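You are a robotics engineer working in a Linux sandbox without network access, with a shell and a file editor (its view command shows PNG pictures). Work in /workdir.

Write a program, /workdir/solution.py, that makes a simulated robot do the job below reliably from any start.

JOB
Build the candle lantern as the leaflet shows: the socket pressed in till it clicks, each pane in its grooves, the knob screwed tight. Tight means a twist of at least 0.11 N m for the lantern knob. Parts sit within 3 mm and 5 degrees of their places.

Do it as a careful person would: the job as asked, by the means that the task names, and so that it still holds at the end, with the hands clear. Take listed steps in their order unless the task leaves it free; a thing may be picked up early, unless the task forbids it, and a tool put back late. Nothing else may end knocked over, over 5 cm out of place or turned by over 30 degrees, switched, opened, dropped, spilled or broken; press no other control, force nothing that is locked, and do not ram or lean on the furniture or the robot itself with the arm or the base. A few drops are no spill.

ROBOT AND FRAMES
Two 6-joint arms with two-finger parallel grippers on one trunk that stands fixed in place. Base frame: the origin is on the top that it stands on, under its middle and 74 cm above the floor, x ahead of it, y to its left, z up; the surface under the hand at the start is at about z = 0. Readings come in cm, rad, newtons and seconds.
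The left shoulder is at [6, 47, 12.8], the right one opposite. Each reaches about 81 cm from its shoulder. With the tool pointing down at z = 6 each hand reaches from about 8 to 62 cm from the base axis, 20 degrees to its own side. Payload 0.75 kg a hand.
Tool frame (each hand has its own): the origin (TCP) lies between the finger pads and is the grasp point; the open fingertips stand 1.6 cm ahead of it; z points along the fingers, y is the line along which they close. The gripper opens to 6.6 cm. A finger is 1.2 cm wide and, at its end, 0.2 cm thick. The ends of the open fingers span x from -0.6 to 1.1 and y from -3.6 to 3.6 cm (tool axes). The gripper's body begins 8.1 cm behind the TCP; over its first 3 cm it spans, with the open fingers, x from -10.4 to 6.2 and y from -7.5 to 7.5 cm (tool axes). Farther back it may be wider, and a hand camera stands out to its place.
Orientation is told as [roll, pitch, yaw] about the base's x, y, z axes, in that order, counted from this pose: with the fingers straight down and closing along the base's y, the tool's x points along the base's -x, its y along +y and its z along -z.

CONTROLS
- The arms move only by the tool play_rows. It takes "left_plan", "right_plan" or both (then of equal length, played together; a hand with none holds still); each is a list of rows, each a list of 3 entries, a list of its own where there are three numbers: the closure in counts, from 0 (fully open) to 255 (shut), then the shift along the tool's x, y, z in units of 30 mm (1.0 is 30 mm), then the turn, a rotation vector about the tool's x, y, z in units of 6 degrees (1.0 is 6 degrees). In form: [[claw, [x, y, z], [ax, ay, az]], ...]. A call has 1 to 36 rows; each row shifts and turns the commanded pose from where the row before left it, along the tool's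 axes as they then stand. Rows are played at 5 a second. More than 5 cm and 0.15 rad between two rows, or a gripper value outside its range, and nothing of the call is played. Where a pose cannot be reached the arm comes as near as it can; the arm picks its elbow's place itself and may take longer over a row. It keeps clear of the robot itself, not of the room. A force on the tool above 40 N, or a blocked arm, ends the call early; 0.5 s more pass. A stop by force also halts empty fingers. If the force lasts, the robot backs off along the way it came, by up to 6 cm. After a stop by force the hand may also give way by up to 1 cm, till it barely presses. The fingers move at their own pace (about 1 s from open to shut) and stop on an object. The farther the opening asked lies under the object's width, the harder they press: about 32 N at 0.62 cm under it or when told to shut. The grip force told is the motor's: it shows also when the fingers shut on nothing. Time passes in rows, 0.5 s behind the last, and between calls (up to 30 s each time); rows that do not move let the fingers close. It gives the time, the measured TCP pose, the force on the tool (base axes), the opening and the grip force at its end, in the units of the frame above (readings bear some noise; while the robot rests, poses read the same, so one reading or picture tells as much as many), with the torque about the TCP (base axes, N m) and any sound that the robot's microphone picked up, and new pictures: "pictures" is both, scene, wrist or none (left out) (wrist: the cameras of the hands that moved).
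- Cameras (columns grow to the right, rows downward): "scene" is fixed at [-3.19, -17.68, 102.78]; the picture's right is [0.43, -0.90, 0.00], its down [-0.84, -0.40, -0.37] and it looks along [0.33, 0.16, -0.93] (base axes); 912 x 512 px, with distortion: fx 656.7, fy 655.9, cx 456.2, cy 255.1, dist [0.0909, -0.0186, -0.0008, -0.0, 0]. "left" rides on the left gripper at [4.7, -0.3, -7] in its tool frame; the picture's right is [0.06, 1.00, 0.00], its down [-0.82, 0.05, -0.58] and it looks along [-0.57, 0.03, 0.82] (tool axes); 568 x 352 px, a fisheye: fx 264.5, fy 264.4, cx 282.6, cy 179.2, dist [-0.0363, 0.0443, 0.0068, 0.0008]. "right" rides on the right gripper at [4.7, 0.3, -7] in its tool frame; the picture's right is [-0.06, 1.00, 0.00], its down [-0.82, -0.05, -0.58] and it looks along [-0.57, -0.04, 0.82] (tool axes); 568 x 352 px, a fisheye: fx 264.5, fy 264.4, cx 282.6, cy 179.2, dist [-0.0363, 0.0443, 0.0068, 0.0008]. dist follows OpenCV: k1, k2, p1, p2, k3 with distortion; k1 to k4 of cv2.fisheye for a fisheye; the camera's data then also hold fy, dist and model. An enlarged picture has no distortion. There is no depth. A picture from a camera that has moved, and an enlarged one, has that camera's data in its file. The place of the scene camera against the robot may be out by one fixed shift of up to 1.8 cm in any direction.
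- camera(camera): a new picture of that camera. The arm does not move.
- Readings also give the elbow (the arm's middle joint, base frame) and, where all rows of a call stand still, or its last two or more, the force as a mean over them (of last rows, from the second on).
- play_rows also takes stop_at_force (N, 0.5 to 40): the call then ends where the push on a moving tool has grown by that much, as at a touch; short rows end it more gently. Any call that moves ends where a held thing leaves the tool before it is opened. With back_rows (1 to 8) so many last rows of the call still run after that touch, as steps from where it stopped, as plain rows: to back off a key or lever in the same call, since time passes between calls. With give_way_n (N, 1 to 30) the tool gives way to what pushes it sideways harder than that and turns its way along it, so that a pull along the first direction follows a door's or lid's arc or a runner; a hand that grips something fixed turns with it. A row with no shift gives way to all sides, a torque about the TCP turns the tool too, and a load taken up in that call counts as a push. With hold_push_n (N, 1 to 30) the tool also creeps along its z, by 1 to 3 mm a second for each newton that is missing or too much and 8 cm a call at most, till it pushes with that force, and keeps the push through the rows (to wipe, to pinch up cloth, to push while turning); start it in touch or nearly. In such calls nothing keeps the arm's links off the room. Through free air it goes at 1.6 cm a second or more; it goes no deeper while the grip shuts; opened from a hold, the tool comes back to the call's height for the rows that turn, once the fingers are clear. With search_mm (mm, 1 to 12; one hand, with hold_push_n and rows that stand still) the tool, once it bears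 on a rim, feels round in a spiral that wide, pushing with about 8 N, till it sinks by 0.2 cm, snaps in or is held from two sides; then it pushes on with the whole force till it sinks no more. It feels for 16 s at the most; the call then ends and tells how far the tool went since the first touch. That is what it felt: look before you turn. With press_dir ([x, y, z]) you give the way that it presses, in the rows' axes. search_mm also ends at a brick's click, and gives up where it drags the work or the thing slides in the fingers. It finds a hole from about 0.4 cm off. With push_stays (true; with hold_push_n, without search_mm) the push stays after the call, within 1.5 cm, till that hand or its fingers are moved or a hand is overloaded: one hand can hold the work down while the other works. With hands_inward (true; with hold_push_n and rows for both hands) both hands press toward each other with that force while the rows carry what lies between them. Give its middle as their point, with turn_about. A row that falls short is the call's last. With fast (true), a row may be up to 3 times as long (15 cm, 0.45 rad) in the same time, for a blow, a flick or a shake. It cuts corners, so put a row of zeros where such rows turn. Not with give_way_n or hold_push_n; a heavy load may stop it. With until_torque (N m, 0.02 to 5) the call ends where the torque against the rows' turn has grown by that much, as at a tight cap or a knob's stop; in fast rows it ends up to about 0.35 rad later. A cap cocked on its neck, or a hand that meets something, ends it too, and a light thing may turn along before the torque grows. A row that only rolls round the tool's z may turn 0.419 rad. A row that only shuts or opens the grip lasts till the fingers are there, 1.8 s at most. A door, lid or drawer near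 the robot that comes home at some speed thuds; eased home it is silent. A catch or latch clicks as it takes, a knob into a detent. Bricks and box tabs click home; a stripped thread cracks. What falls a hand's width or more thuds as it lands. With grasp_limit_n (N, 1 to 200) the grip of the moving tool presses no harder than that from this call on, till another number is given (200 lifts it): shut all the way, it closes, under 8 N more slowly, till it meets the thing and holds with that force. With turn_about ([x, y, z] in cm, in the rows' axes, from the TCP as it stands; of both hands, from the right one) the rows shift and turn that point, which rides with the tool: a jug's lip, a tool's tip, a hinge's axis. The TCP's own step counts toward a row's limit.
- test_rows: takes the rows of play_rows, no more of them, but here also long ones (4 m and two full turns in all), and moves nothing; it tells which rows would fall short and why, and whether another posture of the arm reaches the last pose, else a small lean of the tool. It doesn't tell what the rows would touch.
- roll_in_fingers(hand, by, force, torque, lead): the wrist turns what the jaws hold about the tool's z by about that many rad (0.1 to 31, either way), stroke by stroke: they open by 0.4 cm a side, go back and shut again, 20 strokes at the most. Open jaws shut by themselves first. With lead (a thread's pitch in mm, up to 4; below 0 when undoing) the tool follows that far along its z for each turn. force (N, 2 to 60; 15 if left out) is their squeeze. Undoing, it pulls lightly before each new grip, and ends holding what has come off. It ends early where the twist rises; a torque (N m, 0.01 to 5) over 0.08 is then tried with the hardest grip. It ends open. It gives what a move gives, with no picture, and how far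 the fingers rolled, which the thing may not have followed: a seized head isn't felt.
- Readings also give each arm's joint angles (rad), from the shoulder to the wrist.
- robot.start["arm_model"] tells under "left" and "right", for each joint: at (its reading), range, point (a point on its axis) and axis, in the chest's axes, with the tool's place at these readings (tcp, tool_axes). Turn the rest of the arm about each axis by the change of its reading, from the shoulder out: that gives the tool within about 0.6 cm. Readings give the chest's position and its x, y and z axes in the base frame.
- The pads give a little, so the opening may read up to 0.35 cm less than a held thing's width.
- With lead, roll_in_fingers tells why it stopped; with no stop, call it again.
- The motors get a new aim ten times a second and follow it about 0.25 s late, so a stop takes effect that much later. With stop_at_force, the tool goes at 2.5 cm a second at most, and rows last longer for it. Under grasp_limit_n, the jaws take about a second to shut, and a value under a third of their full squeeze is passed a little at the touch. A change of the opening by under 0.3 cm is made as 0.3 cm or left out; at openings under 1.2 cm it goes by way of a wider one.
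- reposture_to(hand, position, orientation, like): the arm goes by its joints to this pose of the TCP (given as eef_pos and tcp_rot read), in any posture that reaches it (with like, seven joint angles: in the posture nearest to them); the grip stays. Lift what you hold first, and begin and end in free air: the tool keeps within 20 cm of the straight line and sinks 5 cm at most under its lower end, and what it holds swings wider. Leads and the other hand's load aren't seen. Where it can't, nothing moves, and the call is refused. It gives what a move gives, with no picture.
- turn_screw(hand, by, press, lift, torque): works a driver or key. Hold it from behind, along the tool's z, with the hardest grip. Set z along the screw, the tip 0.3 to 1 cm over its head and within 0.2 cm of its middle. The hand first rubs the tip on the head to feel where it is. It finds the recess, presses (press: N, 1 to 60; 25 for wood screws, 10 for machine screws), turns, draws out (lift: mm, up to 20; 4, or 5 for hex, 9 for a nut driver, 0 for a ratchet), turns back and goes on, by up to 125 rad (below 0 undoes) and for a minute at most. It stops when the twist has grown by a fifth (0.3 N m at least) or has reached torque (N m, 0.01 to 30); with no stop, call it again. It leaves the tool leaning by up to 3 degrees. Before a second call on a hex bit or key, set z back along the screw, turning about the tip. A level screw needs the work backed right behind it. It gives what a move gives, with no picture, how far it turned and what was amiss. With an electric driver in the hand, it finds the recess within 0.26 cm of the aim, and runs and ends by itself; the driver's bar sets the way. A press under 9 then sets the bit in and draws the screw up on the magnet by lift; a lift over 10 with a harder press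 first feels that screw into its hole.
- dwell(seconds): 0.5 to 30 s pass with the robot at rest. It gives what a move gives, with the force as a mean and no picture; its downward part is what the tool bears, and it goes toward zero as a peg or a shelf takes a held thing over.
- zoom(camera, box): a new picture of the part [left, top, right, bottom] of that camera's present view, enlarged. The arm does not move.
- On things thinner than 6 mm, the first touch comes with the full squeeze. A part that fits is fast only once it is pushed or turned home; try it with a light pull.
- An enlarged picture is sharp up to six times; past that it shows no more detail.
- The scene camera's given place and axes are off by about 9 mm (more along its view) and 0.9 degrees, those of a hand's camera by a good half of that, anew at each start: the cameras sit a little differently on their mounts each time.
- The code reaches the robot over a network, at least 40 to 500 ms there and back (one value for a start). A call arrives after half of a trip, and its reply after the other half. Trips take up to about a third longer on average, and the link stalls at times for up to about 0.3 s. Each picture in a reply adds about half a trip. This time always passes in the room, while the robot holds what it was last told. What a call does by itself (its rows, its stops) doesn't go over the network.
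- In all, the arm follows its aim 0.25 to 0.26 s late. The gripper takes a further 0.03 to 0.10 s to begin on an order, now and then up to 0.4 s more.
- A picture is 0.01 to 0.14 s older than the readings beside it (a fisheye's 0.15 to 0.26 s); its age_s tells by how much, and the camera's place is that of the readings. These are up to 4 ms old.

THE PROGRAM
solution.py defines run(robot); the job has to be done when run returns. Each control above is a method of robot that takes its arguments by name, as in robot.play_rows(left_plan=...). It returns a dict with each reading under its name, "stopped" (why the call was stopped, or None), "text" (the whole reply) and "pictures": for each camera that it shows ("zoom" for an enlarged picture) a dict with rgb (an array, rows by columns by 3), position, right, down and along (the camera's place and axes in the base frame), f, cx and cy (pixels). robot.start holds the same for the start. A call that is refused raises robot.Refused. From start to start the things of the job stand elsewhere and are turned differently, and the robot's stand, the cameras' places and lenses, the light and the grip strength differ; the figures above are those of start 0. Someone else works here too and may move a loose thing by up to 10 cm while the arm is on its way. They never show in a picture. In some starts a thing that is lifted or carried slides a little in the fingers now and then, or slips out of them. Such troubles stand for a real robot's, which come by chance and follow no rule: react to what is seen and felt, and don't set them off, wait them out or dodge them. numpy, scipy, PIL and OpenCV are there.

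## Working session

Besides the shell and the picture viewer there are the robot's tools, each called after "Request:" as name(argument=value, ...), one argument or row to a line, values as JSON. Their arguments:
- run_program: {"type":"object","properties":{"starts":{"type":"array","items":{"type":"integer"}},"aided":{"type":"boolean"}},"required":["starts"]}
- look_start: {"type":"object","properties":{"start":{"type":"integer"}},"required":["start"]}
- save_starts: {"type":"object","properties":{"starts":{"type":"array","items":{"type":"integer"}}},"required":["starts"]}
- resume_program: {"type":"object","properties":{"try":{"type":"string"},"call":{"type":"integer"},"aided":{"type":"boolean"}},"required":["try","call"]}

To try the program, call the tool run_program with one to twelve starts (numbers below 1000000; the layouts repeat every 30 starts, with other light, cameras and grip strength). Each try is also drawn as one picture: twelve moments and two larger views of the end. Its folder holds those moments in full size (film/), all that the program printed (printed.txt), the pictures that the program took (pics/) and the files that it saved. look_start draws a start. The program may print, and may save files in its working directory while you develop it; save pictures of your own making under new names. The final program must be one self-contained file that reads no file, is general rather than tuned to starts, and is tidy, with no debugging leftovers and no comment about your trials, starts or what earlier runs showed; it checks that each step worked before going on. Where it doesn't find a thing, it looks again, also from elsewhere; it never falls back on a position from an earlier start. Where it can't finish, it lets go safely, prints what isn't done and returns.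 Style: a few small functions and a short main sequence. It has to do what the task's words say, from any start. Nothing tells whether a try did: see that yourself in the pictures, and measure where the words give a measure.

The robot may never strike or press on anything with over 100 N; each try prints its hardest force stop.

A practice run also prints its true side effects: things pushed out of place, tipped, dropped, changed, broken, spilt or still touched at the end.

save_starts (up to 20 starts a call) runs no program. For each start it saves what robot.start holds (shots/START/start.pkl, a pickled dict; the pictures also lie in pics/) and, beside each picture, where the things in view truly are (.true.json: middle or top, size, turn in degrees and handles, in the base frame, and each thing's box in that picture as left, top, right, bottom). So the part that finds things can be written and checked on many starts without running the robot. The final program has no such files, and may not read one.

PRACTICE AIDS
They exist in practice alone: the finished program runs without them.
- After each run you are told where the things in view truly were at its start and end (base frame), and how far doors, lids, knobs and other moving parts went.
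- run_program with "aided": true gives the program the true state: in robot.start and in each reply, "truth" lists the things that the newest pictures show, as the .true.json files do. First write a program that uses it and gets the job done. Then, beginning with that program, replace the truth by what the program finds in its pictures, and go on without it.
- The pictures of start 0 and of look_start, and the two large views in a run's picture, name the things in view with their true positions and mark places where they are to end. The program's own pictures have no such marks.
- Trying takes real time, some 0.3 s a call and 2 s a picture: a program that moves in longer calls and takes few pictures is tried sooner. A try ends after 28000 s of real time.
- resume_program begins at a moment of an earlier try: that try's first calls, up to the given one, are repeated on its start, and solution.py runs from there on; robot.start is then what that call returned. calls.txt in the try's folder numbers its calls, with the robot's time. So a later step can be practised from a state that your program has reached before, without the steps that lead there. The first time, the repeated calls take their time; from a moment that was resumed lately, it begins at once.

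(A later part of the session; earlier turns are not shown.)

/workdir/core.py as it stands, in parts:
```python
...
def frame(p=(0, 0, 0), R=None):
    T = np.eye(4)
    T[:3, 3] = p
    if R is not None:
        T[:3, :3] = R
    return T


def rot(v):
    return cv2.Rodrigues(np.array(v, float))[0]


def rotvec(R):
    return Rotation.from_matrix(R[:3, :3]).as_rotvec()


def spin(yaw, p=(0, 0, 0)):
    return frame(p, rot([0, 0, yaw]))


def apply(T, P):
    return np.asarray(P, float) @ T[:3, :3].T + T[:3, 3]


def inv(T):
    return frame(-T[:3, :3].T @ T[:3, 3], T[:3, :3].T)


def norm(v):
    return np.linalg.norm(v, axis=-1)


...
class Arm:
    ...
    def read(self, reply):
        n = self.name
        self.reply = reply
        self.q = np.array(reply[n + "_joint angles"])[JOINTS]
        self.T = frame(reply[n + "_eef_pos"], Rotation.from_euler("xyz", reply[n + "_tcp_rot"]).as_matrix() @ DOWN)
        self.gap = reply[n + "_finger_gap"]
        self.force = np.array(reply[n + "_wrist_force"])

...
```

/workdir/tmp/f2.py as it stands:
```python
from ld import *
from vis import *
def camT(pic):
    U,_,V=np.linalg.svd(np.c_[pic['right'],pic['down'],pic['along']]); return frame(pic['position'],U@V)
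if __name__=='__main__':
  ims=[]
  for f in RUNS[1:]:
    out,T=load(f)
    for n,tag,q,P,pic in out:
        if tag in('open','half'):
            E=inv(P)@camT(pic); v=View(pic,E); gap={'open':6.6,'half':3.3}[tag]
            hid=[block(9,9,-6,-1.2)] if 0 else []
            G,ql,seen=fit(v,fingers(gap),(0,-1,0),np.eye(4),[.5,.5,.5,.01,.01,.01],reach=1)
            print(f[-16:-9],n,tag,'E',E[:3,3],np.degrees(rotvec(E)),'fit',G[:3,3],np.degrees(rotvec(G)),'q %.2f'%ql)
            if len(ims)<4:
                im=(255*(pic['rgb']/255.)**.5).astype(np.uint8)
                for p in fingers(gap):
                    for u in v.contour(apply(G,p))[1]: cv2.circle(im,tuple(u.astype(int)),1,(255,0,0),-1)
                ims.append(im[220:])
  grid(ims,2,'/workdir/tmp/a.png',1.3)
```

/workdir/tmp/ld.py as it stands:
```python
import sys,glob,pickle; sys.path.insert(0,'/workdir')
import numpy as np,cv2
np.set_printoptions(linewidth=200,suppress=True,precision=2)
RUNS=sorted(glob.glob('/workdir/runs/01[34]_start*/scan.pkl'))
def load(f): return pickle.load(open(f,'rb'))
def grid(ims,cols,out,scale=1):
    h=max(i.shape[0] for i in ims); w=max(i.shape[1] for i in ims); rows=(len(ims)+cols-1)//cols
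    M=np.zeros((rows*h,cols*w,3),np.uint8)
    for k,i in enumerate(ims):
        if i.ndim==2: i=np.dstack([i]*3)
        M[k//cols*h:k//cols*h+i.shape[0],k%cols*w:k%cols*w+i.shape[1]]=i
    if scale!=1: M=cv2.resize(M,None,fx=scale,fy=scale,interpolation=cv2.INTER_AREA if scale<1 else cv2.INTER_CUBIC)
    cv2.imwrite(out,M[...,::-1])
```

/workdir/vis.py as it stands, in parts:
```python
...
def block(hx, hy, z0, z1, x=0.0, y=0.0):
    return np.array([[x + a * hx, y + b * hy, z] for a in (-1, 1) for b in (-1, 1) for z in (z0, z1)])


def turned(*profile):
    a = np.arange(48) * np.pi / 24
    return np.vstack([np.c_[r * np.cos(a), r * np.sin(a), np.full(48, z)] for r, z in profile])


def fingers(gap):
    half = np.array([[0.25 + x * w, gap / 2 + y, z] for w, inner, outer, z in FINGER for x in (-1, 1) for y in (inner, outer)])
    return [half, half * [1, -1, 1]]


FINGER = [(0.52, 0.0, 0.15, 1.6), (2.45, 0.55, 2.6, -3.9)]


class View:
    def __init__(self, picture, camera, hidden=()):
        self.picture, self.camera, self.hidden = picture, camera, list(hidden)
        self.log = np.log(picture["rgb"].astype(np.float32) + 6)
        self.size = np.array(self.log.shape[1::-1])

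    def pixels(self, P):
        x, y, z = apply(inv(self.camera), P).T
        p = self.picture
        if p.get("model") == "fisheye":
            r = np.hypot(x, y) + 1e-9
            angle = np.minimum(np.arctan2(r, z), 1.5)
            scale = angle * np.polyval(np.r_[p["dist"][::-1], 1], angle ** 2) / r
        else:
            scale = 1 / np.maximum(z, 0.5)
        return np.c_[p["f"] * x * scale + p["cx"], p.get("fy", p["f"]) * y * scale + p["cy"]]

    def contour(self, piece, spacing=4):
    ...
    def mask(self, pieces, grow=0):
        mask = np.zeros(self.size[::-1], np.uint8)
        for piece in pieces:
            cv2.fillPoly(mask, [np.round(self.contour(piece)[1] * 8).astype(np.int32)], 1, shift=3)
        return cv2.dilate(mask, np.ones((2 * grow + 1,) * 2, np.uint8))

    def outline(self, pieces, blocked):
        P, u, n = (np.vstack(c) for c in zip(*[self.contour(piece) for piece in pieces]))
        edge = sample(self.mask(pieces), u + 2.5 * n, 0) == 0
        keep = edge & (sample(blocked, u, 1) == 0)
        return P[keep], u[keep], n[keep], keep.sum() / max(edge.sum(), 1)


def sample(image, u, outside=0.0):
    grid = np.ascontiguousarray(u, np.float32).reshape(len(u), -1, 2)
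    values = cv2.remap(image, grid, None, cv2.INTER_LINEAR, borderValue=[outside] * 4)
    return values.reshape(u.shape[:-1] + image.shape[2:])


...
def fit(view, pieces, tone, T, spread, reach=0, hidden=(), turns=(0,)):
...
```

View /workdir/tmp/a.png

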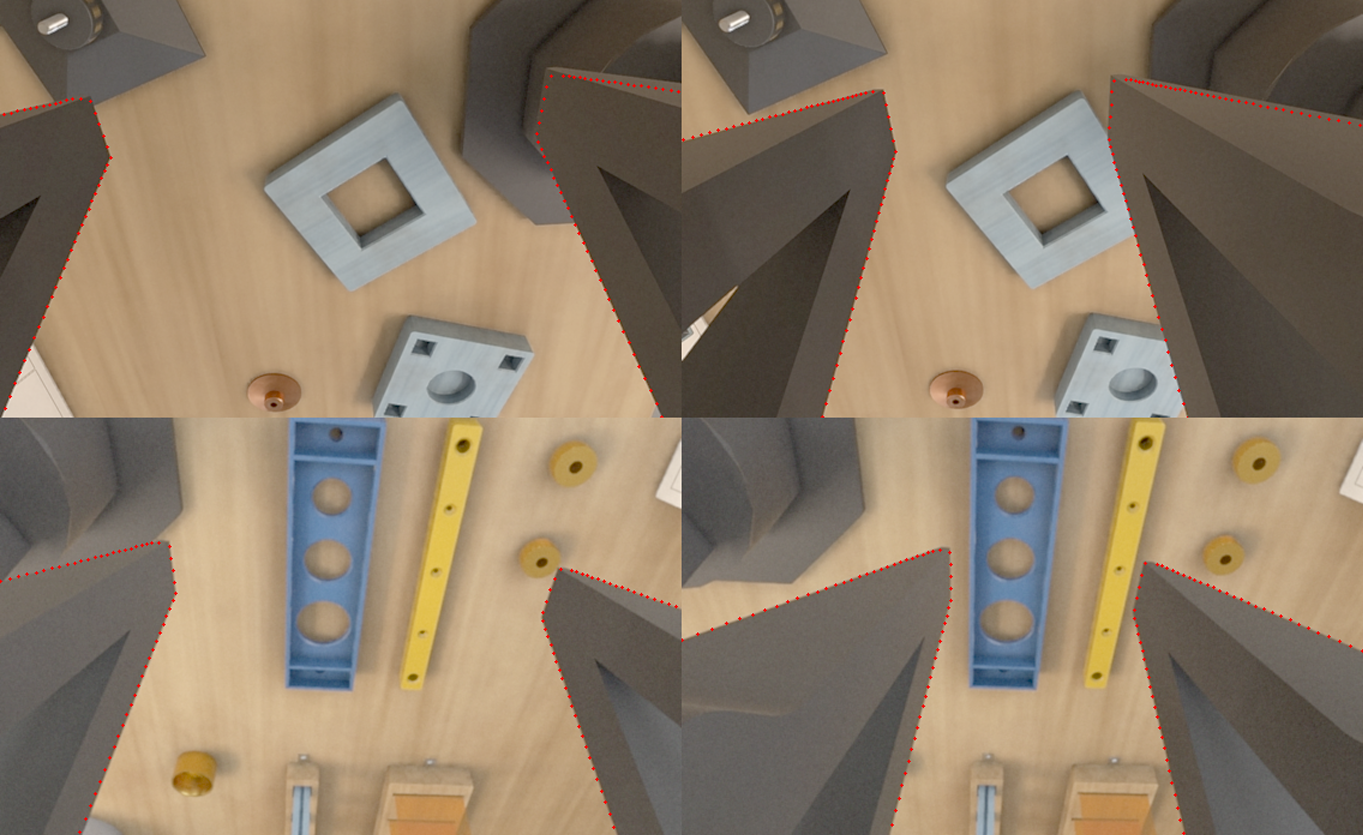

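```bash
cd /workdir && python - <<'E'
s=open('vis.py').read()
a=s.index('def fingers'); b=s.index('class View')
s=s[:a]+'''def fingers(gap):
    half = np.array([[x, gap / 2 + y, z] for xs, ys, z in FINGER for x in xs for y in ys])
    return [half, half * [1, -1, 1]]


FINGER = [((-0.24, 0.74), (0, 0.22), 1.6), ((-2.05, 2.0), (0.49, 2.38), -3.9)]
BLUE, BRASS, RED, DARK, PALE = (-1, 0, 1), (0, 1, -1), (2, -2, 0), (0, -1, 0), (-1.5, 0, 1.5)
ROW = (np.arange(4) - 1.5) * 4.6
BARS = [block(5.6, 1.6, 0, 1.8, y=y) for y in (-4, 4)] + [block(1.6, 5.6, 0, 1.8, x=x) for x in (-4, 4)]
SHAPES = {
    "base": (BLUE, [block(5.6, 5.6, 0, 2.2)]),
    "socket": (BRASS, [turned((2.1, 0), (2.1, 2.6))]),
    "candle": (PALE, [turned((1.8, 0), (1.8, 5.0))]),
    "post": (BLUE, [block(0.8, 0.8, 0, 10)]),
    "pane": (RED, [block(3.55, 0.15, 0, 7.8)]),
    "crown": (BLUE, BARS),
    "roof": (DARK, [np.vstack([block(5.2, 5.2, 0.6, 0.8), block(1.6, 1.6, 2.5, 2.6)]), turned((1.6, 2.6), (1.6, 4.45))]),
    "cowl": (RED, [turned((2.5, 0), (2.5, 0.1), (0.8, 0.9)), turned((0.8, 0.9), (0.8, 1.6))]),
    "knob": (BRASS, [turned((0.8, 0), (0.8, 0.7)), turned((1.3, 0.7), (1.3, 1.8), (0.75, 2.3))]),
    "posts": (BLUE, [block(0.8, 0.8, 2, 10.5, y=y) for y in ROW]),
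    "panes": (RED, [block(3.55, 0.15, 2, 8.3, y=y) for y in ROW]),
}


'''+s[b:]
open('vis.py','w').write(s)
E
cd tmp && cat > g1.py <<'E'
from ld import *
from vis import *
from f2 import camT
NM={'lantern base':'base','candle socket':'socket','votive candle':'candle','crown frame':'crown','lantern roof':'roof','copper cowl':'cowl','lantern knob':'knob','grooved post':'posts','amber pane':'panes'}
def truth(T):
    d={}
    for t in T:
        if t['name'] in NM and NM[t['name']] not in d:
            n=NM[t['name']]; c=t['centre']; d[n]=spin(np.radians(t['yaw']),(c[0],c[1],0)) if n not in('posts','panes') else spin(0,(c[0],c[1]+(6.9 if n=='panes' else 6.9),0))
    return d
def eyes(out):
    E={}
    for n,tag,q,P,pic in out:
        if tag=='half':
            E0=inv(P)@camT(pic); G,ql,_=fit(View(pic,E0),fingers(3.3),DARK,np.eye(4),[.5,.5,.5,.004,.004,.004],reach=1.5); E[n]=inv(G)@E0; E[n+'q']=(G[:3,3],np.degrees(rotvec(G)),round(ql,2))
    return E
def draw(v,pieces,T,g=.6):
    im=(255*(v.picture['rgb']/255.)**g).astype(np.uint8)
    for u in v.outline([apply(T,p) for p in pieces],v.mask(v.hidden,4))[1][::2]: cv2.circle(im,tuple(u.round().astype(int)),1,(255,0,0),-1)
    return im
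if __name__=='__main__':
  ims=[]
  for f in RUNS[1:]:
    out,T=load(f); W=truth(T); E=eyes(out); print(f[-11:-9],E['leftq'],E['rightq'])
    for n,tag,q,P,pic in out:
        if isinstance(tag,tuple):
            k=NM[tag[0]]; tone,pcs=SHAPES[k]; v=View(pic,P@E[n],[apply(P,h) for h in fingers(6.6)])
            big=k in('base','crown','roof','posts','panes'); a=.1 if big else .001
            G,ql,seen=fit(v,pcs,tone,W[k],[3,3,2,a,a,a],reach=3)
            d=G[:3,3]-W[k][:3,3]; r=rotvec(G@inv(W[k])); 
            # level about the TCP
            fix=frame(P[:3,3])@frame(R=rot(-r))@frame(-P[:3,3]); d2=(fix@G)[:3,3]-W[k][:3,3]
            if big or ql<.9: print('  %-5s %-6s z%4.1f'%(n,k,P[2,3]),'r %2.0f'%norm(P[:2,3]-[6,47 if n=='left' else -47]),'d',d2,'tilt',np.degrees(r),'q %.2f seen %.2f res %.2f'%(ql,seen,np.median(abs(v.last[2]))))
            if f==RUNS[2] and tag[1]!=24: ims.append(draw(v,pcs,G)[:460])
  grid(ims,4,'/workdir/tmp/a.png',.7)
E
python g1.py | head -64
```

```text
35 (array([ 0.24,  0.06, -0.35]), array([-0.19,  0.57,  0.33]), np.float64(0.97)) (array([ 0.36,  0.26, -0.15]), array([-0.01,  0.42, -0.41]), np.float64(0.94))
  right crown  z23.7 r 29 d [ 0.04 -0.04 -0.03] tilt [-4.17 -3.51  0.32] q 0.76 seen 1.00 res 0.11
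  right crown  z 8.7 r 29 d [ 0.17 -0.14 -0.15] tilt [-3.19 -3.01  2.31] q 0.75 seen 0.83 res 0.09
  right roof   z23.5 r 52 d [-0.2   5.13  1.79] tilt [-15.47  -3.42  -2.23] q 0.76 seen 1.00 res 0.19
  right roof   z13.5 r 54 d [ 0.05  0.23 -0.27] tilt [-3.83 -2.72 -0.09] q 0.97 seen 1.00 res 0.14
  right knob   z24.1 r 25 d [ 2.67 -0.11 -1.77] tilt [ 0. -0.  0.] q 0.71 seen 1.00 res 0.52
  right knob   z 9.1 r 25 d [ 1.13  0.23 -0.59] tilt [-0. -0. -0.] q 0.72 seen 1.00 res 0.46
  right cowl   z23.5 r 44 d [ 1.98 -0.42  0.2 ] tilt [-0. -0. -0.] q 0.66 seen 1.00 res 0.45
  right cowl   z 8.6 r 43 d [ 0.81  0.08 -0.03] tilt [-0.   -0.01  0.  ] q 0.72 seen 1.00 res 0.71
  right base   z24.2 r 36 d [ 0.32  0.8  -0.09] tilt [-0.79 -4.85  0.76] q 0.98 seen 1.00 res 0.09
  right base   z 9.0 r 36 d [ 0.3   0.51 -0.26] tilt [-0.17 -4.24  2.71] q 0.99 seen 0.80 res 0.06
  right socket z23.9 r 52 d [ 2.11  0.71 -2.19] tilt [-0. -0.  0.] q 0.71 seen 1.00 res 0.40
  right socket z 9.6 r 57 d [ 1.02  0.77 -1.86] tilt [ 0.  0. -0.] q 0.49 seen 1.00 res 0.91
  left  panes  z23.3 r 46 d [ 0.32  0.67 -0.13] tilt [ 3.3  -2.17 -0.12] q 0.47 seen 0.69 res 0.63
  left  panes  z15.1 r 46 d [1.87 0.44 0.92] tilt [ 2.35 -1.77 -1.03] q 0.39 seen 0.41 res 1.01
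  left  posts  z24.1 r 37 d [ 0.69  0.3  -0.21] tilt [ 4.01 -2.77 -0.36] q 0.91 seen 0.77 res 0.19
  left  posts  z17.4 r 37 d [ 0.67  0.39 -0.19] tilt [ 3.84 -2.71 -1.16] q 0.89 seen 0.53 res 0.21
  left  candle z24.3 r 25 d [ 0.72  1.95 -0.17] tilt [ 0.01 -0.   -0.  ] q 0.65 seen 1.00 res 0.31
  left  candle z12.3 r 25 d [ 0.57  1.08 -0.25] tilt [ 0.01 -0.01 -0.  ] q 0.59 seen 1.00 res 0.52
37 (array([ 0.21,  0.37, -0.05]), array([-0.47,  0.9 ,  0.73]), np.float64(0.96)) (array([ 1.29, -0.3 , -0.83]), array([-0.22,  0.75, -0.44]), np.float64(0.7))
  right roof   z23.7 r 34 d [ 0.14  0.22 -0.02] tilt [ 4.96 -1.55 -1.93] q 0.99 seen 0.99 res 0.09
  right roof   z13.8 r 34 d [ 0.17  0.24 -0.05] tilt [ 4.69 -1.41 -3.44] q 0.99 seen 0.89 res 0.05
  right knob   z23.8 r 50 d [ 0.66  1.7  -0.97] tilt [ 0. -0. -0.] q 0.63 seen 1.00 res 0.67
  right knob   z 9.3 r 50 d [ 0.26  0.57 -0.39] tilt [ 0. -0. -0.] q 0.68 seen 1.00 res 0.56
  right crown  z24.1 r 18 d [-0.62  0.59  0.09] tilt [ 5.07  1.3  -1.61] q 0.77 seen 1.00 res 0.09
  right crown  z 8.6 r 18 d [-0.9  -0.22  0.07] tilt [ 9.4  -0.93 -2.43] q 0.59 seen 0.56 res 0.17
  right base   z23.9 r 28 d [-0.98  0.17  0.23] tilt [ 2.38  4.18 -2.32] q 0.97 seen 1.00 res 0.12
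  right base   z 9.2 r 28 d [-0.17  1.04 -0.09] tilt [-1.17  7.48 -2.73] q 0.49 seen 0.62 res 0.59
  right cowl   z 8.6 r 38 d [-0.85  0.71  0.5 ] tilt [0.01 0.   0.  ] q 0.76 seen 1.00 res 0.35
  right candle z23.9 r 48 d [-1.67  0.91  0.34] tilt [0. 0. 0.] q 0.67 seen 1.00 res 0.15
  right candle z12.7 r 48 d [-0.99  0.44  0.1 ] tilt [ 0.01  0.   -0.  ] q 0.63 seen 1.00 res 0.35
  left  panes  z22.9 r 51 d [-0.43  0.55  0.42] tilt [-0.4  -4.58 -0.12] q 0.37 seen 1.00 res 0.98
  left  panes  z15.0 r 56 d [0.16 0.08 0.59] tilt [ 0.07 -2.82  0.03] q 0.49 seen 0.54 res 0.47
  left  posts  z23.9 r 51 d [ 0.22 -0.24 -0.3 ] tilt [ 1.66 -2.77  0.26] q 0.89 seen 0.82 res 0.20
  left  posts  z17.4 r 51 d [ 0.25 -0.1  -0.35] tilt [ 1.66 -3.03 -0.5 ] q 0.88 seen 0.61 res 0.24
  left  socket z24.2 r 33 d [ 2.19 -0.54 -3.93] tilt [-0. -0.  0.] q 0.48 seen 1.00 res 1.03
  left  socket z 9.4 r 33 d [ 0.84  0.05 -0.54] tilt [ 0.   -0.01 -0.  ] q 0.74 seen 1.00 res 0.26
50 (array([-0.33, -0.09,  0.29]), array([0.17, 0.24, 0.12]), np.float64(0.95)) (array([ 0.07, -0.07,  0.04]), array([-0.24,  0.79,  0.14]), np.float64(0.92))
  right roof   z23.6 r 24 d [1.17 5.26 1.39] tilt [-14.77   4.04   3.71] q 0.70 seen 1.00 res 0.16
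  right roof   z14.0 r 24 d [-0.09 -0.13 -0.07] tilt [-1.02  1.06  4.02] q 0.95 seen 1.00 res 0.16
  right knob   z24.0 r 42 d [ 0.12 -0.96 -1.46] tilt [ 0. -0. -0.] q 0.83 seen 1.00 res 0.23
  right knob   z 9.5 r 42 d [ 0.24 -0.48 -0.59] tilt [-0.  0. -0.] q 0.75 seen 1.00 res 0.34
  right crown  z24.4 r 29 d [ 0.13 -0.15 -0.03] tilt [-2.93 -0.43  3.33] q 0.75 seen 0.96 res 0.20
  right crown  z 8.3 r 29 d [ 0.34 -0.37 -0.21] tilt [-2.26  0.02  4.09] q 0.74 seen 0.77 res 0.18
  right base   z23.7 r 40 d [ 0.27 -0.28 -0.14] tilt [-2.51 -1.25  3.  ] q 0.97 seen 0.98 res 0.10
  right base   z 9.4 r 40 d [ 0.47 -0.44 -0.32] tilt [-2.32 -0.79  3.61] q 0.98 seen 0.82 res 0.07
  right candle z24.5 r 52 d [ 0.25 -0.95 -0.44] tilt [-0.01 -0.01 -0.  ] q 0.77 seen 1.00 res 0.26
  right candle z12.2 r 56 d [ 0.44 -0.59 -0.52] tilt [-0.02 -0.02 -0.  ] q 0.64 seen 1.00 res 0.39
  left  cowl   z 8.1 r 53 d [0.38 0.58 0.05] tilt [ 0.01 -0.    0.  ] q 0.85 seen 1.00 res 0.32
  left  panes  z23.7 r 46 d [0.42 0.73 0.57] tilt [ 0.58  0.42 -1.97] q 0.41 seen 0.82 res 0.84
  left  panes  z15.5 r 46 d [0.83 0.6  1.06] tilt [-0.04 -0.54 -2.33] q 0.43 seen 0.49 res 0.87
  left  posts  z24.2 r 37 d [ 0.48  0.47 -0.21] tilt [ 2.04 -0.51 -1.87] q 0.91 seen 0.84 res 0.24
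  left  posts  z17.4 r 37 d [ 0.45  0.63 -0.26] tilt [ 2.   -0.45 -2.06] q 0.83 seen 0.61 res 0.24
  left  socket z24.4 r 52 d [-0.9   0.88 -2.93] tilt [-0.  0.  0.] q 0.78 seen 1.00 res 0.31
  left  socket z 8.8 r 58 d [ 0.26  0.26 -0.53] tilt [ 0.01 -0.    0.  ] q 0.66 seen 1.00 res 0.38
51 (array([-0.91,  0.08,  0.47]), array([ 0.04,  0.01, -0.04]), np.float64(0.96)) (array([-0.45, -0.22,  0.65]), array([ 0.16,  0.62, -0.38]), np.float64(0.84))
  right crown  z23.6 r 45 d [-0.12  0.09  0.05] tilt [-1.9  -4.62 -2.38] q 0.76 seen 1.00 res 0.09
  right crown  z 8.8 r 44 d [ 0.1   0.05 -0.12] tilt [-1.64 -4.17 -1.55] q 0.76 seen 0.92 res 0.12
  right knob   z24.0 r 15 d [ 2.48  0.3  -2.08] tilt [-0. -0. -0.] q 0.82 seen 1.00 res 0.53
  right knob   z 9.2 r 15 d [ 0.95  0.27 -0.57] tilt [ 0. -0.  0.] q 0.77 seen 1.00 res 0.40
  right roof   z24.2 r 26 d [1.87 3.9  1.32] tilt [-9.73  0.19 -1.85] q 0.81 seen 1.00 res 0.10
  right roof   z13.8 r 26 d [ 0.17  0.42 -0.03] tilt [-1.14 -4.2  -1.12] q 0.99 seen 1.00 res 0.12
  right cowl   z24.0 r 38 d [1.81 0.92 0.45] tilt [-0. -0.  0.] q 0.79 seen 1.00 res 0.36
  right cowl   z 8.5 r 38 d [0.61 0.84 0.3 ] tilt [ 0.   -0.01 -0.  ] q 0.83 seen 1.00 res 0.73
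```

View /workdir/tmp/a.png

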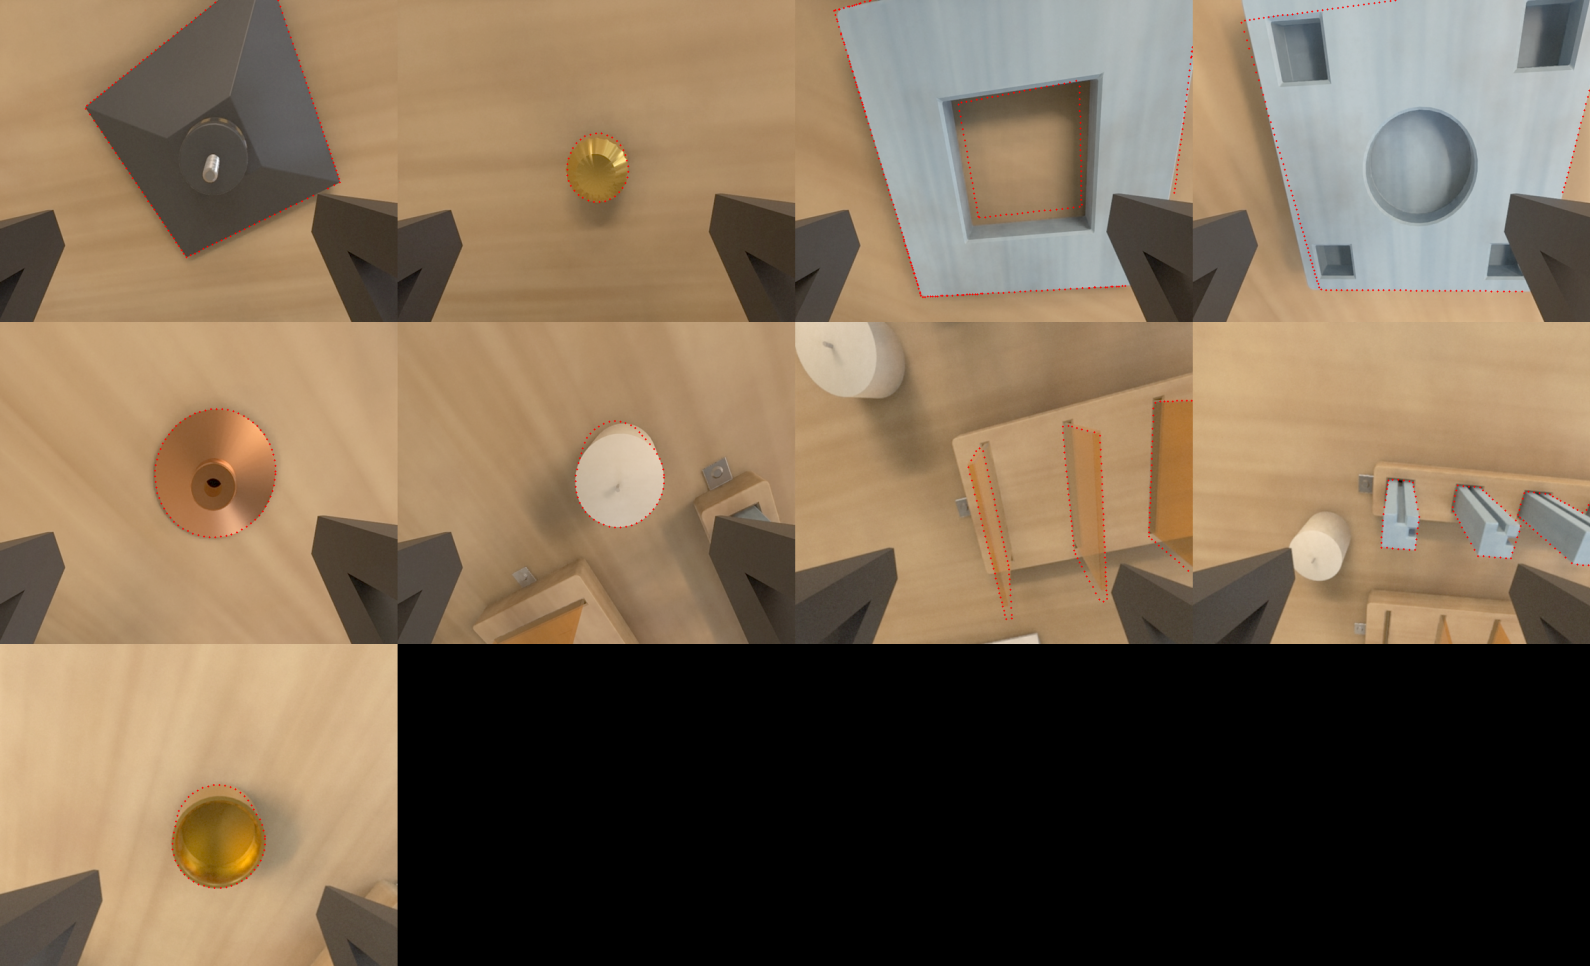

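```bash
cd /workdir/tmp && cat > g2.py <<'E'
from g1 import *
import types
from scipy.optimize import least_squares
def bars(o): w=(5.6-o)/2; return [block(5.6,w,0,1.8,y=y) for y in (-5.6+w,5.6-w)]+[block(w,5.6,0,1.8,x=x) for x in (-5.6+w,5.6-w)]
ALL=[]
for f in RUNS[1:]:
    out,T=load(f); W=truth(T); E=eyes(out)
    if f==RUNS[1]:
        for n,tag,q,P,pic in out:
            if isinstance(tag,tuple) and tag[0]=='crown frame':
                v=View(pic,P@E[n],[apply(P,h) for h in fingers(6.6)])
                for o in (2.5,2.55,2.6,2.65):
                    G,ql,seen=fit(v,bars(o),BLUE,W['crown'],[3,3,2,.1,.1,.1],reach=3); print(o,ql,np.mean(np.minimum(abs(v.last[2]),1)))
    SHAPES['crown']=(BLUE,bars(2.6)); obs=[]
    for n,tag,q,P,pic in out:
        if tag=='scan' or isinstance(tag,tuple) or tag=='open':
            v=View(pic,P@E[n],[apply(P,h) for h in fingers(6.6)])
            for k in('base','crown'):
                if norm(W[k][:2,3]-P[:2,3])>22: continue
                tone,pcs=SHAPES[k]; G,ql,seen=fit(v,pcs,tone,W[k],[3,3,2,.1,.1,.1],reach=5)
                if ql>.93 and seen>.75: obs.append((n,q,P,W[k]@inv(G)@P,tag,k))
    ALL.append((f,obs))
pickle.dump(ALL,open('poses.pkl','wb'))
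print([len(o) for f,o in ALL])
E
python g2.py
cat > g3.py <<'E'
from g1 import *
import types
from scipy.optimize import least_squares
rb=types.SimpleNamespace(start=pickle.load(open('../shots/0/start.pkl','rb'))); A=Arm(rb,'right')
for f,obs in pickle.load(open('poses.pkl','rb')):
    obs=[o for o in obs if o[0]=='right']
    if len(obs)<5: continue
    def res(d,parts=False):
        r=[]
        for n,q,P,Tt,tag,k in obs:
            M=P@inv(A.fk(q))@A.fk(q+d[:6])@frame(R=rot(np.r_[d[6:8],0])); r.append(np.r_[Tt[:3,3]-M[:3,3],np.degrees(rotvec(Tt@inv(M)))])
        return np.array(r) if parts else np.r_[(np.array(r)*WT).ravel(),d[:6]*1,d[6:]*30]
    print(f[-11:-9],len(obs),'raw rms',np.sqrt((res(np.zeros(8),1)**2).mean(0)))
    for WT in ([1,1,1,1,1,.5],[0,0,0,1,1,.5]):
        o=least_squares(res,np.zeros(8)); print('   d',np.degrees(o.x),'rms',np.sqrt((res(o.x,1)**2).mean(0)))
E
python g3.py
```

```text
2.5 0.7469287469287469 0.3284795155069772
2.55 0.7573529411764706 0.3393716079583888
2.6 0.8858560794044665 0.29484084599316096
2.65 0.9408866995073891 0.20777063975242524
2.5 0.7296 0.32740556729437925
2.55 0.7312 0.3377138021140387
2.6 0.72 0.3452328488271459
2.65 0.8105939004815409 0.3340937994168141
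[5, 3, 3, 3, 4, 5, 5]
35 5 raw rms [0.9  1.86 0.41 4.13 3.81 1.39]
   d [-3.97 -1.72  2.    5.58  1.01 -2.95  0.88 -1.01] rms [0.96 1.34 0.4  1.93 1.2  0.67]
   d [ 61.4  -25.56 -25.56   6.48  48.22  66.81   0.24  -2.43] rms [22.3  19.21 20.36  1.67  0.94  0.5 ]
```

```bash
cd /workdir/tmp && sed -i 's/for o in (2.5,2.55,2.6,2.65)/for o in (2.65,2.68,2.71,2.74,2.78)/; s/bars(2.6))/bars(2.7))/; s/ql>.93 and seen>.75/ql>.88 and seen>.75/' g2.py && python g2.py && cat >> g3.py <<'E'
    if f[-11:-9] in('35','54'):
        for o,r in zip(obs,res(np.zeros(8),1)): print('     ',o[4],o[5],o[1],r)
E
python g3.py
```

```text
2.65 0.9408866995073891 0.20777063975242524
2.68 0.9354838709677419 0.25417239590811475
2.71 0.8399014778325123 0.32162878770286896
2.74 0.8152709359605911 0.35696361909482266
2.78 0.7567567567567568 0.3541682107114823
2.65 0.8105939004815409 0.3340937994168141
2.68 0.9519230769230769 0.24378678777728788
2.71 0.9246794871794872 0.2884096753553396
2.74 0.7875399361022364 0.2953459155113013
2.78 0.7271268057784912 0.37848776355804403
[7, 5, 5, 5, 8, 9, 7]
35 7 raw rms [0.93 1.71 0.64 4.26 3.46 1.43]
   d [-5.43 -1.99  2.46  8.14  0.74 -4.67  3.26 -0.13] rms [0.78 1.24 0.59 1.17 0.68 1.47]
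   d [ 56.39 -13.59 -13.59   6.39  21.59  59.59   3.15  -1.23] rms [26.08  9.96 13.37  0.98  0.77  0.81]
      scan base [ 0.67 -0.28  1.57 -0.01  1.87 -0.9 ] [-1.37 -1.94 -1.43  5.79  2.5  -0.1 ]
      scan base [ 0.94 -0.03  1.3  -0.01  1.88 -0.63] [-1.78 -3.92 -0.79  7.31  1.93 -0.41]
      ('crown frame', 24) crown [ 0.32 -0.21  1.77 -0.01  1.59  0.  ] [-0.4   0.01  0.01  4.26  2.6  -0.3 ]
      ('crown frame', 8.8) crown [ 0.33 -0.09  2.17  0.    1.07 -0.  ] [-0.21  0.08  0.13  3.6   2.74 -2.32]
      ('lantern knob', 24) base [ 0.94 -0.37  1.9  -0.01  1.6   0.02] [-0.75 -0.63 -0.32  2.82  4.24 -0.8 ]
      ('lantern base', 24) base [ 1.22  0.    1.52 -0.01  1.62  0.01] [-0.31 -0.8   0.09  0.79  4.86 -0.76]
      ('lantern base', 9.2) base [ 1.22  0.11  1.91  0.01  1.13 -0.01] [-0.3  -0.51  0.26  0.17  4.25 -2.71]
37 5 raw rms [1.16 0.95 0.52 3.57 2.31 1.42]
   d [ 0.15  1.15 -0.09 -4.31 -0.09 -1.99 -0.2  -0.41] rms [0.46 0.51 0.27 0.95 0.97 0.15]
   d [  5.83 -29.44 -29.44 -12.29  59.3   -6.97  -0.6    0.3 ] rms [26.65 20.68 16.59  0.3   0.52  0.6 ]
51 5 raw rms [0.68 1.78 0.51 1.75 4.2  1.89]
   d [-3.08  1.1  -0.82  2.67  4.42 -4.53  0.75 -1.16] rms [0.88 0.97 0.48 0.96 1.02 0.49]
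   d [ 1.57  0.19  0.19  3.36  4.25  0.25  0.99 -1.19] rms [2.79 1.98 0.45 0.94 0.99 0.67]
52 8 raw rms [0.5  1.03 0.45 2.28 1.11 1.79]
   d [-0.74  0.3   0.3  -1.6   1.1   0.81  0.7  -0.14] rms [0.31 0.58 0.31 0.68 0.64 0.28]
   d [ 1.01 -0.82 -0.82 -1.51  3.39  2.5   0.71 -0.12] rms [1.01 0.67 1.16 0.68 0.65 0.31]
55 6 raw rms [0.67 0.59 0.56 3.38 1.18 0.96]
   d [-1.5  -0.65  0.93  3.96 -0.89 -2.65  1.67 -1.41] rms [0.32 0.79 0.52 0.49 0.34 0.49]
   d [ -0.95   8.52   8.52   4.25 -17.95  -3.28   1.59  -1.08] rms [2.12 3.43 8.97 0.42 0.35 0.45]
```

```bash
cd /workdir && sed -i 's/^BARS = .*/BARS = [block(5.6, 1.465, 0, 1.8, y=y) for y in (-4.135, 4.135)] + [block(1.465, 5.6, 0, 1.8, x=x) for x in (-4.135, 4.135)]/' vis.py && cd tmp && cat > g4.py <<'E'
from g1 import *
S={}
for f in RUNS[1:]:
    out,T=load(f); W=truth(T); E=eyes(out)
    for t in T:
        if t['name']=='thumb nut': W['nut']=spin(0,(*t['centre'][:2],0))
    SHAPES['nut']=(BRASS,[turned((1.3,0),(1.3,1.6))])
    for n,tag,q,P,pic in out:
        if tag=='scan':
            v=View(pic,P@E[n],[apply(P,h) for h in fingers(6.6)]); L=v.log; C=np.dstack([L[...,0]-L[...,1],L[...,2]-L[...,1],L[...,1]]); w=np.median(C[:110,170:400],(0,1))
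            for k in W:
                d=W[k][:2,3]-v.camera[:2,3]
                if norm(d)>30: continue
                tone,pcs=SHAPES[k]; G,ql,seen=fit(v,pcs,tone,W[k],[3,3,.5,.02,.02,.05],reach=4)
                if seen>.9:
                    m=cv2.erode(v.mask([apply(G,p) for p in pcs]),np.ones((3,3),np.uint8))>0
                    if m.sum(): S.setdefault(k,[]).append(np.r_[np.median(C[m],0)-w,ql,np.median(v.last[3])])
for k,r in S.items():
    r=np.array(r); print('%-7s%3d'%(k,len(r)),*[np.percentile(r[:,i],[0,10,50,90,100]) for i in range(5)])
E
python g4.py
```

```text
crown   15 [-0.41 -0.4  -0.39 -0.37 -0.35] [0.44 0.44 0.46 0.48 0.48] [0.09 0.13 0.25 0.37 0.49] [0.63 0.69 0.83 0.93 0.95] [0.16 0.17 0.19 0.21 0.22]
knob    13 [0.03 0.05 0.08 0.1  0.1 ] [-0.66 -0.63 -0.56 -0.49 -0.47] [-0.41 -0.33 -0.22 -0.14 -0.08] [0.57 0.66 0.75 0.81 0.85] [0.14 0.14 0.17 0.22 0.23]
base    18 [-0.43 -0.42 -0.4  -0.39 -0.35] [0.44 0.46 0.47 0.48 0.48] [0.05 0.11 0.19 0.24 0.28] [0.68 0.72 0.86 0.94 0.95] [0.17 0.18 0.18 0.21 0.22]
cowl    16 [0.25 0.28 0.32 0.33 0.35] [-0.35 -0.31 -0.24 -0.16 -0.14] [-0.73 -0.71 -0.69 -0.45 -0.05] [0.57 0.71 0.92 1.   1.  ] [0.11 0.12 0.16 0.18 0.18]
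socket  11 [0.03 0.12 0.2  0.24 0.27] [-1.15 -1.13 -0.9  -0.66 -0.03] [-0.86 -0.84 -0.7  -0.43 -0.08] [0.   0.38 0.46 0.67 0.79] [0.   0.19 0.27 0.3  0.33]
posts   18 [-0.43 -0.42 -0.41 -0.35 -0.32] [0.38 0.4  0.48 0.49 0.5 ] [-0.38 -0.28 -0.13 -0.02  0.07] [0.73 0.75 0.81 0.95 0.96] [0.14 0.15 0.2  0.22 0.22]
candle  19 [-0.39 -0.31 -0.16 -0.13 -0.12] [0.18 0.19 0.22 0.38 0.48] [-0.31 -0.09  0.34  0.44  0.58] [0.33 0.52 0.79 0.96 1.  ] [0.12 0.12 0.16 0.19 0.22]
roof    10 [-0.2  -0.2  -0.19 -0.19 -0.18] [0.29 0.3  0.31 0.32 0.33] [-1.08 -0.98 -0.83 -0.8  -0.75] [0.73 0.78 0.92 0.98 0.99] [0.12 0.15 0.18 0.19 0.2 ]
panes    9 [0.2  0.22 0.29 0.33 0.35] [-0.68 -0.65 -0.46 -0.31 -0.28] [-0.45 -0.44 -0.39 -0.24 -0.23] [0.53 0.54 0.62 0.8  0.84] [0.07 0.08 0.1  0.16 0.16]
```

```bash
cd /workdir && cat >> vis.py <<'E'


COLOURS = {"base": (-0.39, 0.46, 0.2), "crown": (-0.39, 0.46, 0.2), "posts": (-0.4, 0.46, -0.05), "knob": (0.08, -0.56, -0.2),
           "cowl": (0.31, -0.24, -0.55), "socket": (0.2, -0.9, -0.7), "candle": (-0.16, 0.21, 0.3), "roof": (-0.19, 0.31, -0.85),
           "panes": (0.29, -0.46, -0.39)}


def colours(view):
    C = cv2.GaussianBlur(view.log @ np.float32([[1, 0, 0], [-1, -1, 1], [0, 1, 0]]), (0, 0), 0.7)
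    wood = (abs(C[..., 0] - 0.3) < 0.1) & (abs(C[..., 1] + 0.44) < 0.13) & (C[..., 2] > 3.8)
    return C - np.median(C[wood], axis=0)


def unlike(C, colour):
    return norm((C - np.float32(colour)) / np.float32([0.13, 0.15 + 0.25 * abs(colour[1]), 0.55]))


def table_points(view, z):
    x, y = view.camera[:2, 3]
    grid = np.mgrid[x - 36:x + 36:0.25, y - 36:y + 36:0.25, z:z + 0.1][..., 0].transpose(1, 2, 0)
    u = view.pixels(grid.reshape(-1, 3)).reshape(*grid.shape[:2], 2)
    return grid, u, sample(view.mask(view.hidden, 2), u, 1) == 0


def sightings(view, name):
    tone, pieces = SHAPES[name]
    corners = np.vstack(pieces)
    C = colours(view)
    grid, u, clear = table_points(view, corners[:, 2].mean())
    blobs = cv2.morphologyEx(np.uint8(clear & (sample(unlike(C, COLOURS[name]), u, 9) < 1)), cv2.MORPH_OPEN, np.ones((2, 2)))
    if name in ("posts", "panes"):
        blobs = cv2.dilate(blobs, np.ones((1, 17)))
    count, labels = cv2.connectedComponents(blobs)
    area = np.ptp(corners[:, 0]) * np.ptp(corners[:, 1])
    found = []
    for k in 1 + np.flatnonzero(abs(np.log(np.bincount(labels.ravel())[1:] / 16 / area / 0.8)) < 1.1):
        square = name in ("base", "crown", "roof")
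        T, quality, seen = fit(view, pieces, tone, frame(grid[labels == k].mean(0) * [1, 1, 0]), [2, 2, 0.7, 0.04, 0.04, 0.1],
                               reach=3, turns=np.arange(12) * np.pi / 24 if square else (0,))
        placed = [apply(T, piece) for piece in pieces]
        free = view.mask(view.hidden, 3) == 0
        inside, around = (view.mask(placed) > 0) & free, (view.mask(placed, 7) > view.mask(placed, 3)) & free
        if seen > 0.5 and inside.any() and around.any():
            match = np.mean(np.exp(-unlike(C[inside], COLOURS[name]) ** 2 / 2))
            found.append((quality * match * np.mean(unlike(C[around], (0, 0, -0.1)) < 1.2) * seen ** 0.5, T))
    return found
E
cd tmp && cat > g5.py <<'E'
from g1 import *
import time
for f in RUNS[1:]:
    out,T=load(f); W=truth(T); E=eyes(out); R={k:[] for k in COLOURS}; t=time.time()
    for n,tag,q,P,pic in out:
        if tag=='scan':
            v=View(pic,P@E[n],[apply(P,h) for h in fingers(6.6)])
            for k in R: R[k]+=sightings(v,k)
    s=f[-11:-9]+' %.0fs'%(time.time()-t)
    for k,r in R.items():
        good=[(a,norm(G[:2,3]-W[k][:2,3])) for a,G in r if norm(G[:2,3]-W[k][:2,3])<5.5]; bad=[a for a,G in r if norm(G[:2,3]-W[k][:2,3])>=5.5]
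        s+=' |%s %.2f(%.0f) %.2f'%(k,*max(good+[(0,0)]),max(bad+[0]))
    print(s)
E
python g5.py
```

```text
35 4s |base 0.74(3) 0.64 |crown 0.68(3) 0.57 |posts 0.60(3) 0.04 |knob 0.48(3) 0.00 |cowl 0.81(3) 0.04 |socket 0.33(3) 0.00 |candle 0.82(3) 0.06 |roof 0.65(3) 0.11 |panes 0.56(2) 0.07
37 3s |base 0.75(3) 0.67 |crown 0.77(3) 0.53 |posts 0.60(1) 0.01 |knob 0.48(4) 0.66 |cowl 0.76(3) 0.11 |socket 0.43(5) 0.00 |candle 0.69(2) 0.02 |roof 0.71(3) 0.09 |panes 0.68(2) 0.23
50 3s |base 0.72(1) 0.57 |crown 0.73(1) 0.53 |posts 0.65(1) 0.04 |knob 0.51(0) 0.12 |cowl 0.73(1) 0.00 |socket 0.34(1) 0.00 |candle 0.77(2) 0.07 |roof 0.75(2) 0.13 |panes 0.51(1) 0.09
51 4s |base 0.75(2) 0.72 |crown 0.78(2) 0.55 |posts 0.64(2) 0.02 |knob 0.51(2) 0.23 |cowl 0.82(3) 0.10 |socket 0.25(3) 0.00 |candle 0.80(3) 0.05 |roof 0.80(3) 0.07 |panes 0.63(3) 0.00
52 4s |base 0.76(3) 0.70 |crown 0.80(3) 0.50 |posts 0.57(2) 0.03 |knob 0.57(2) 0.52 |cowl 0.80(2) 0.08 |socket 0.00(0) 0.00 |candle 0.54(2) 0.18 |roof 0.84(2) 0.14 |panes 0.57(2) 0.00
54 4s |base 0.78(1) 0.67 |crown 0.76(2) 0.56 |posts 0.65(1) 0.18 |knob 0.50(3) 0.00 |cowl 0.42(2) 0.00 |socket 0.37(1) 0.00 |candle 0.90(1) 0.04 |roof 0.68(2) 0.07 |panes 0.52(1) 0.07
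55 3s |base 0.76(0) 0.59 |crown 0.65(1) 0.52 |posts 0.68(1) 0.07 |knob 0.53(2) 0.62 |cowl 0.49(2) 0.00 |socket 0.10(3) 0.00 |candle 0.83(1) 0.17 |roof 0.75(1) 0.10 |panes 0.71(1) 0.10
```

```bash
cd /workdir/tmp && cat > g6.py <<'E'
from g1 import *
ims=[]
for f in RUNS[1:]:
    out,T=load(f); W=truth(T); E=eyes(out)
    for n,tag,q,P,pic in out:
        if tag=='scan':
            v=View(pic,P@E[n],[apply(P,h) for h in fingers(6.6)]); C=colours(v)
            for a,G in sightings(v,'knob'):
                if a>.3:
                    m=v.mask([apply(G,p) for p in SHAPES['knob'][1]])>0; m=cv2.erode(np.uint8(m),np.ones((3,3)))>0
                    print(f[-11:-9],'knob' if norm(G[:2,3]-W['knob'][:2,3])<6 else 'NUT ','%.2f'%a,np.median(C[m],0),C[m].std(0))
            if f[-11:-9] in('52','55') and n=='left':
                im=pic['rgb'].copy(); u=v.pixels(W['socket'][None,:3,3])[0]; cv2.circle(im,tuple(u.astype(int)),25,(255,0,0),1); ims.append(im[:260])
grid(ims,4,'/workdir/tmp/a.png',.7)
E
python g6.py | sort -k2,2 | awk 'NR%2==0'
```

```text
52 NUT  0.52 [-0.   -0.41 -0.05] [0.06 0.12 0.27]
35 knob 0.34 [ 0.05 -0.5  -0.09] [0.08 0.24 0.23]
35 knob 0.48 [ 0.08 -0.53 -0.36] [0.06 0.22 0.28]
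37 knob 0.48 [ 0.08 -0.68 -0.3 ] [0.09 0.27 0.32]
50 knob 0.51 [ 0.08 -0.54 -0.27] [0.08 0.2  0.3 ]
51 knob 0.44 [ 0.05 -0.48 -0.12] [0.07 0.17 0.3 ]
52 knob 0.54 [ 0.09 -0.66 -0.33] [0.06 0.15 0.22]
52 knob 0.57 [ 0.08 -0.65 -0.29] [0.06 0.18 0.24]
54 knob 0.38 [ 0.03 -0.48 -0.18] [0.08 0.22 0.3 ]
55 knob 0.33 [ 0.08 -0.63 -0.29] [0.09 0.27 0.31]
```

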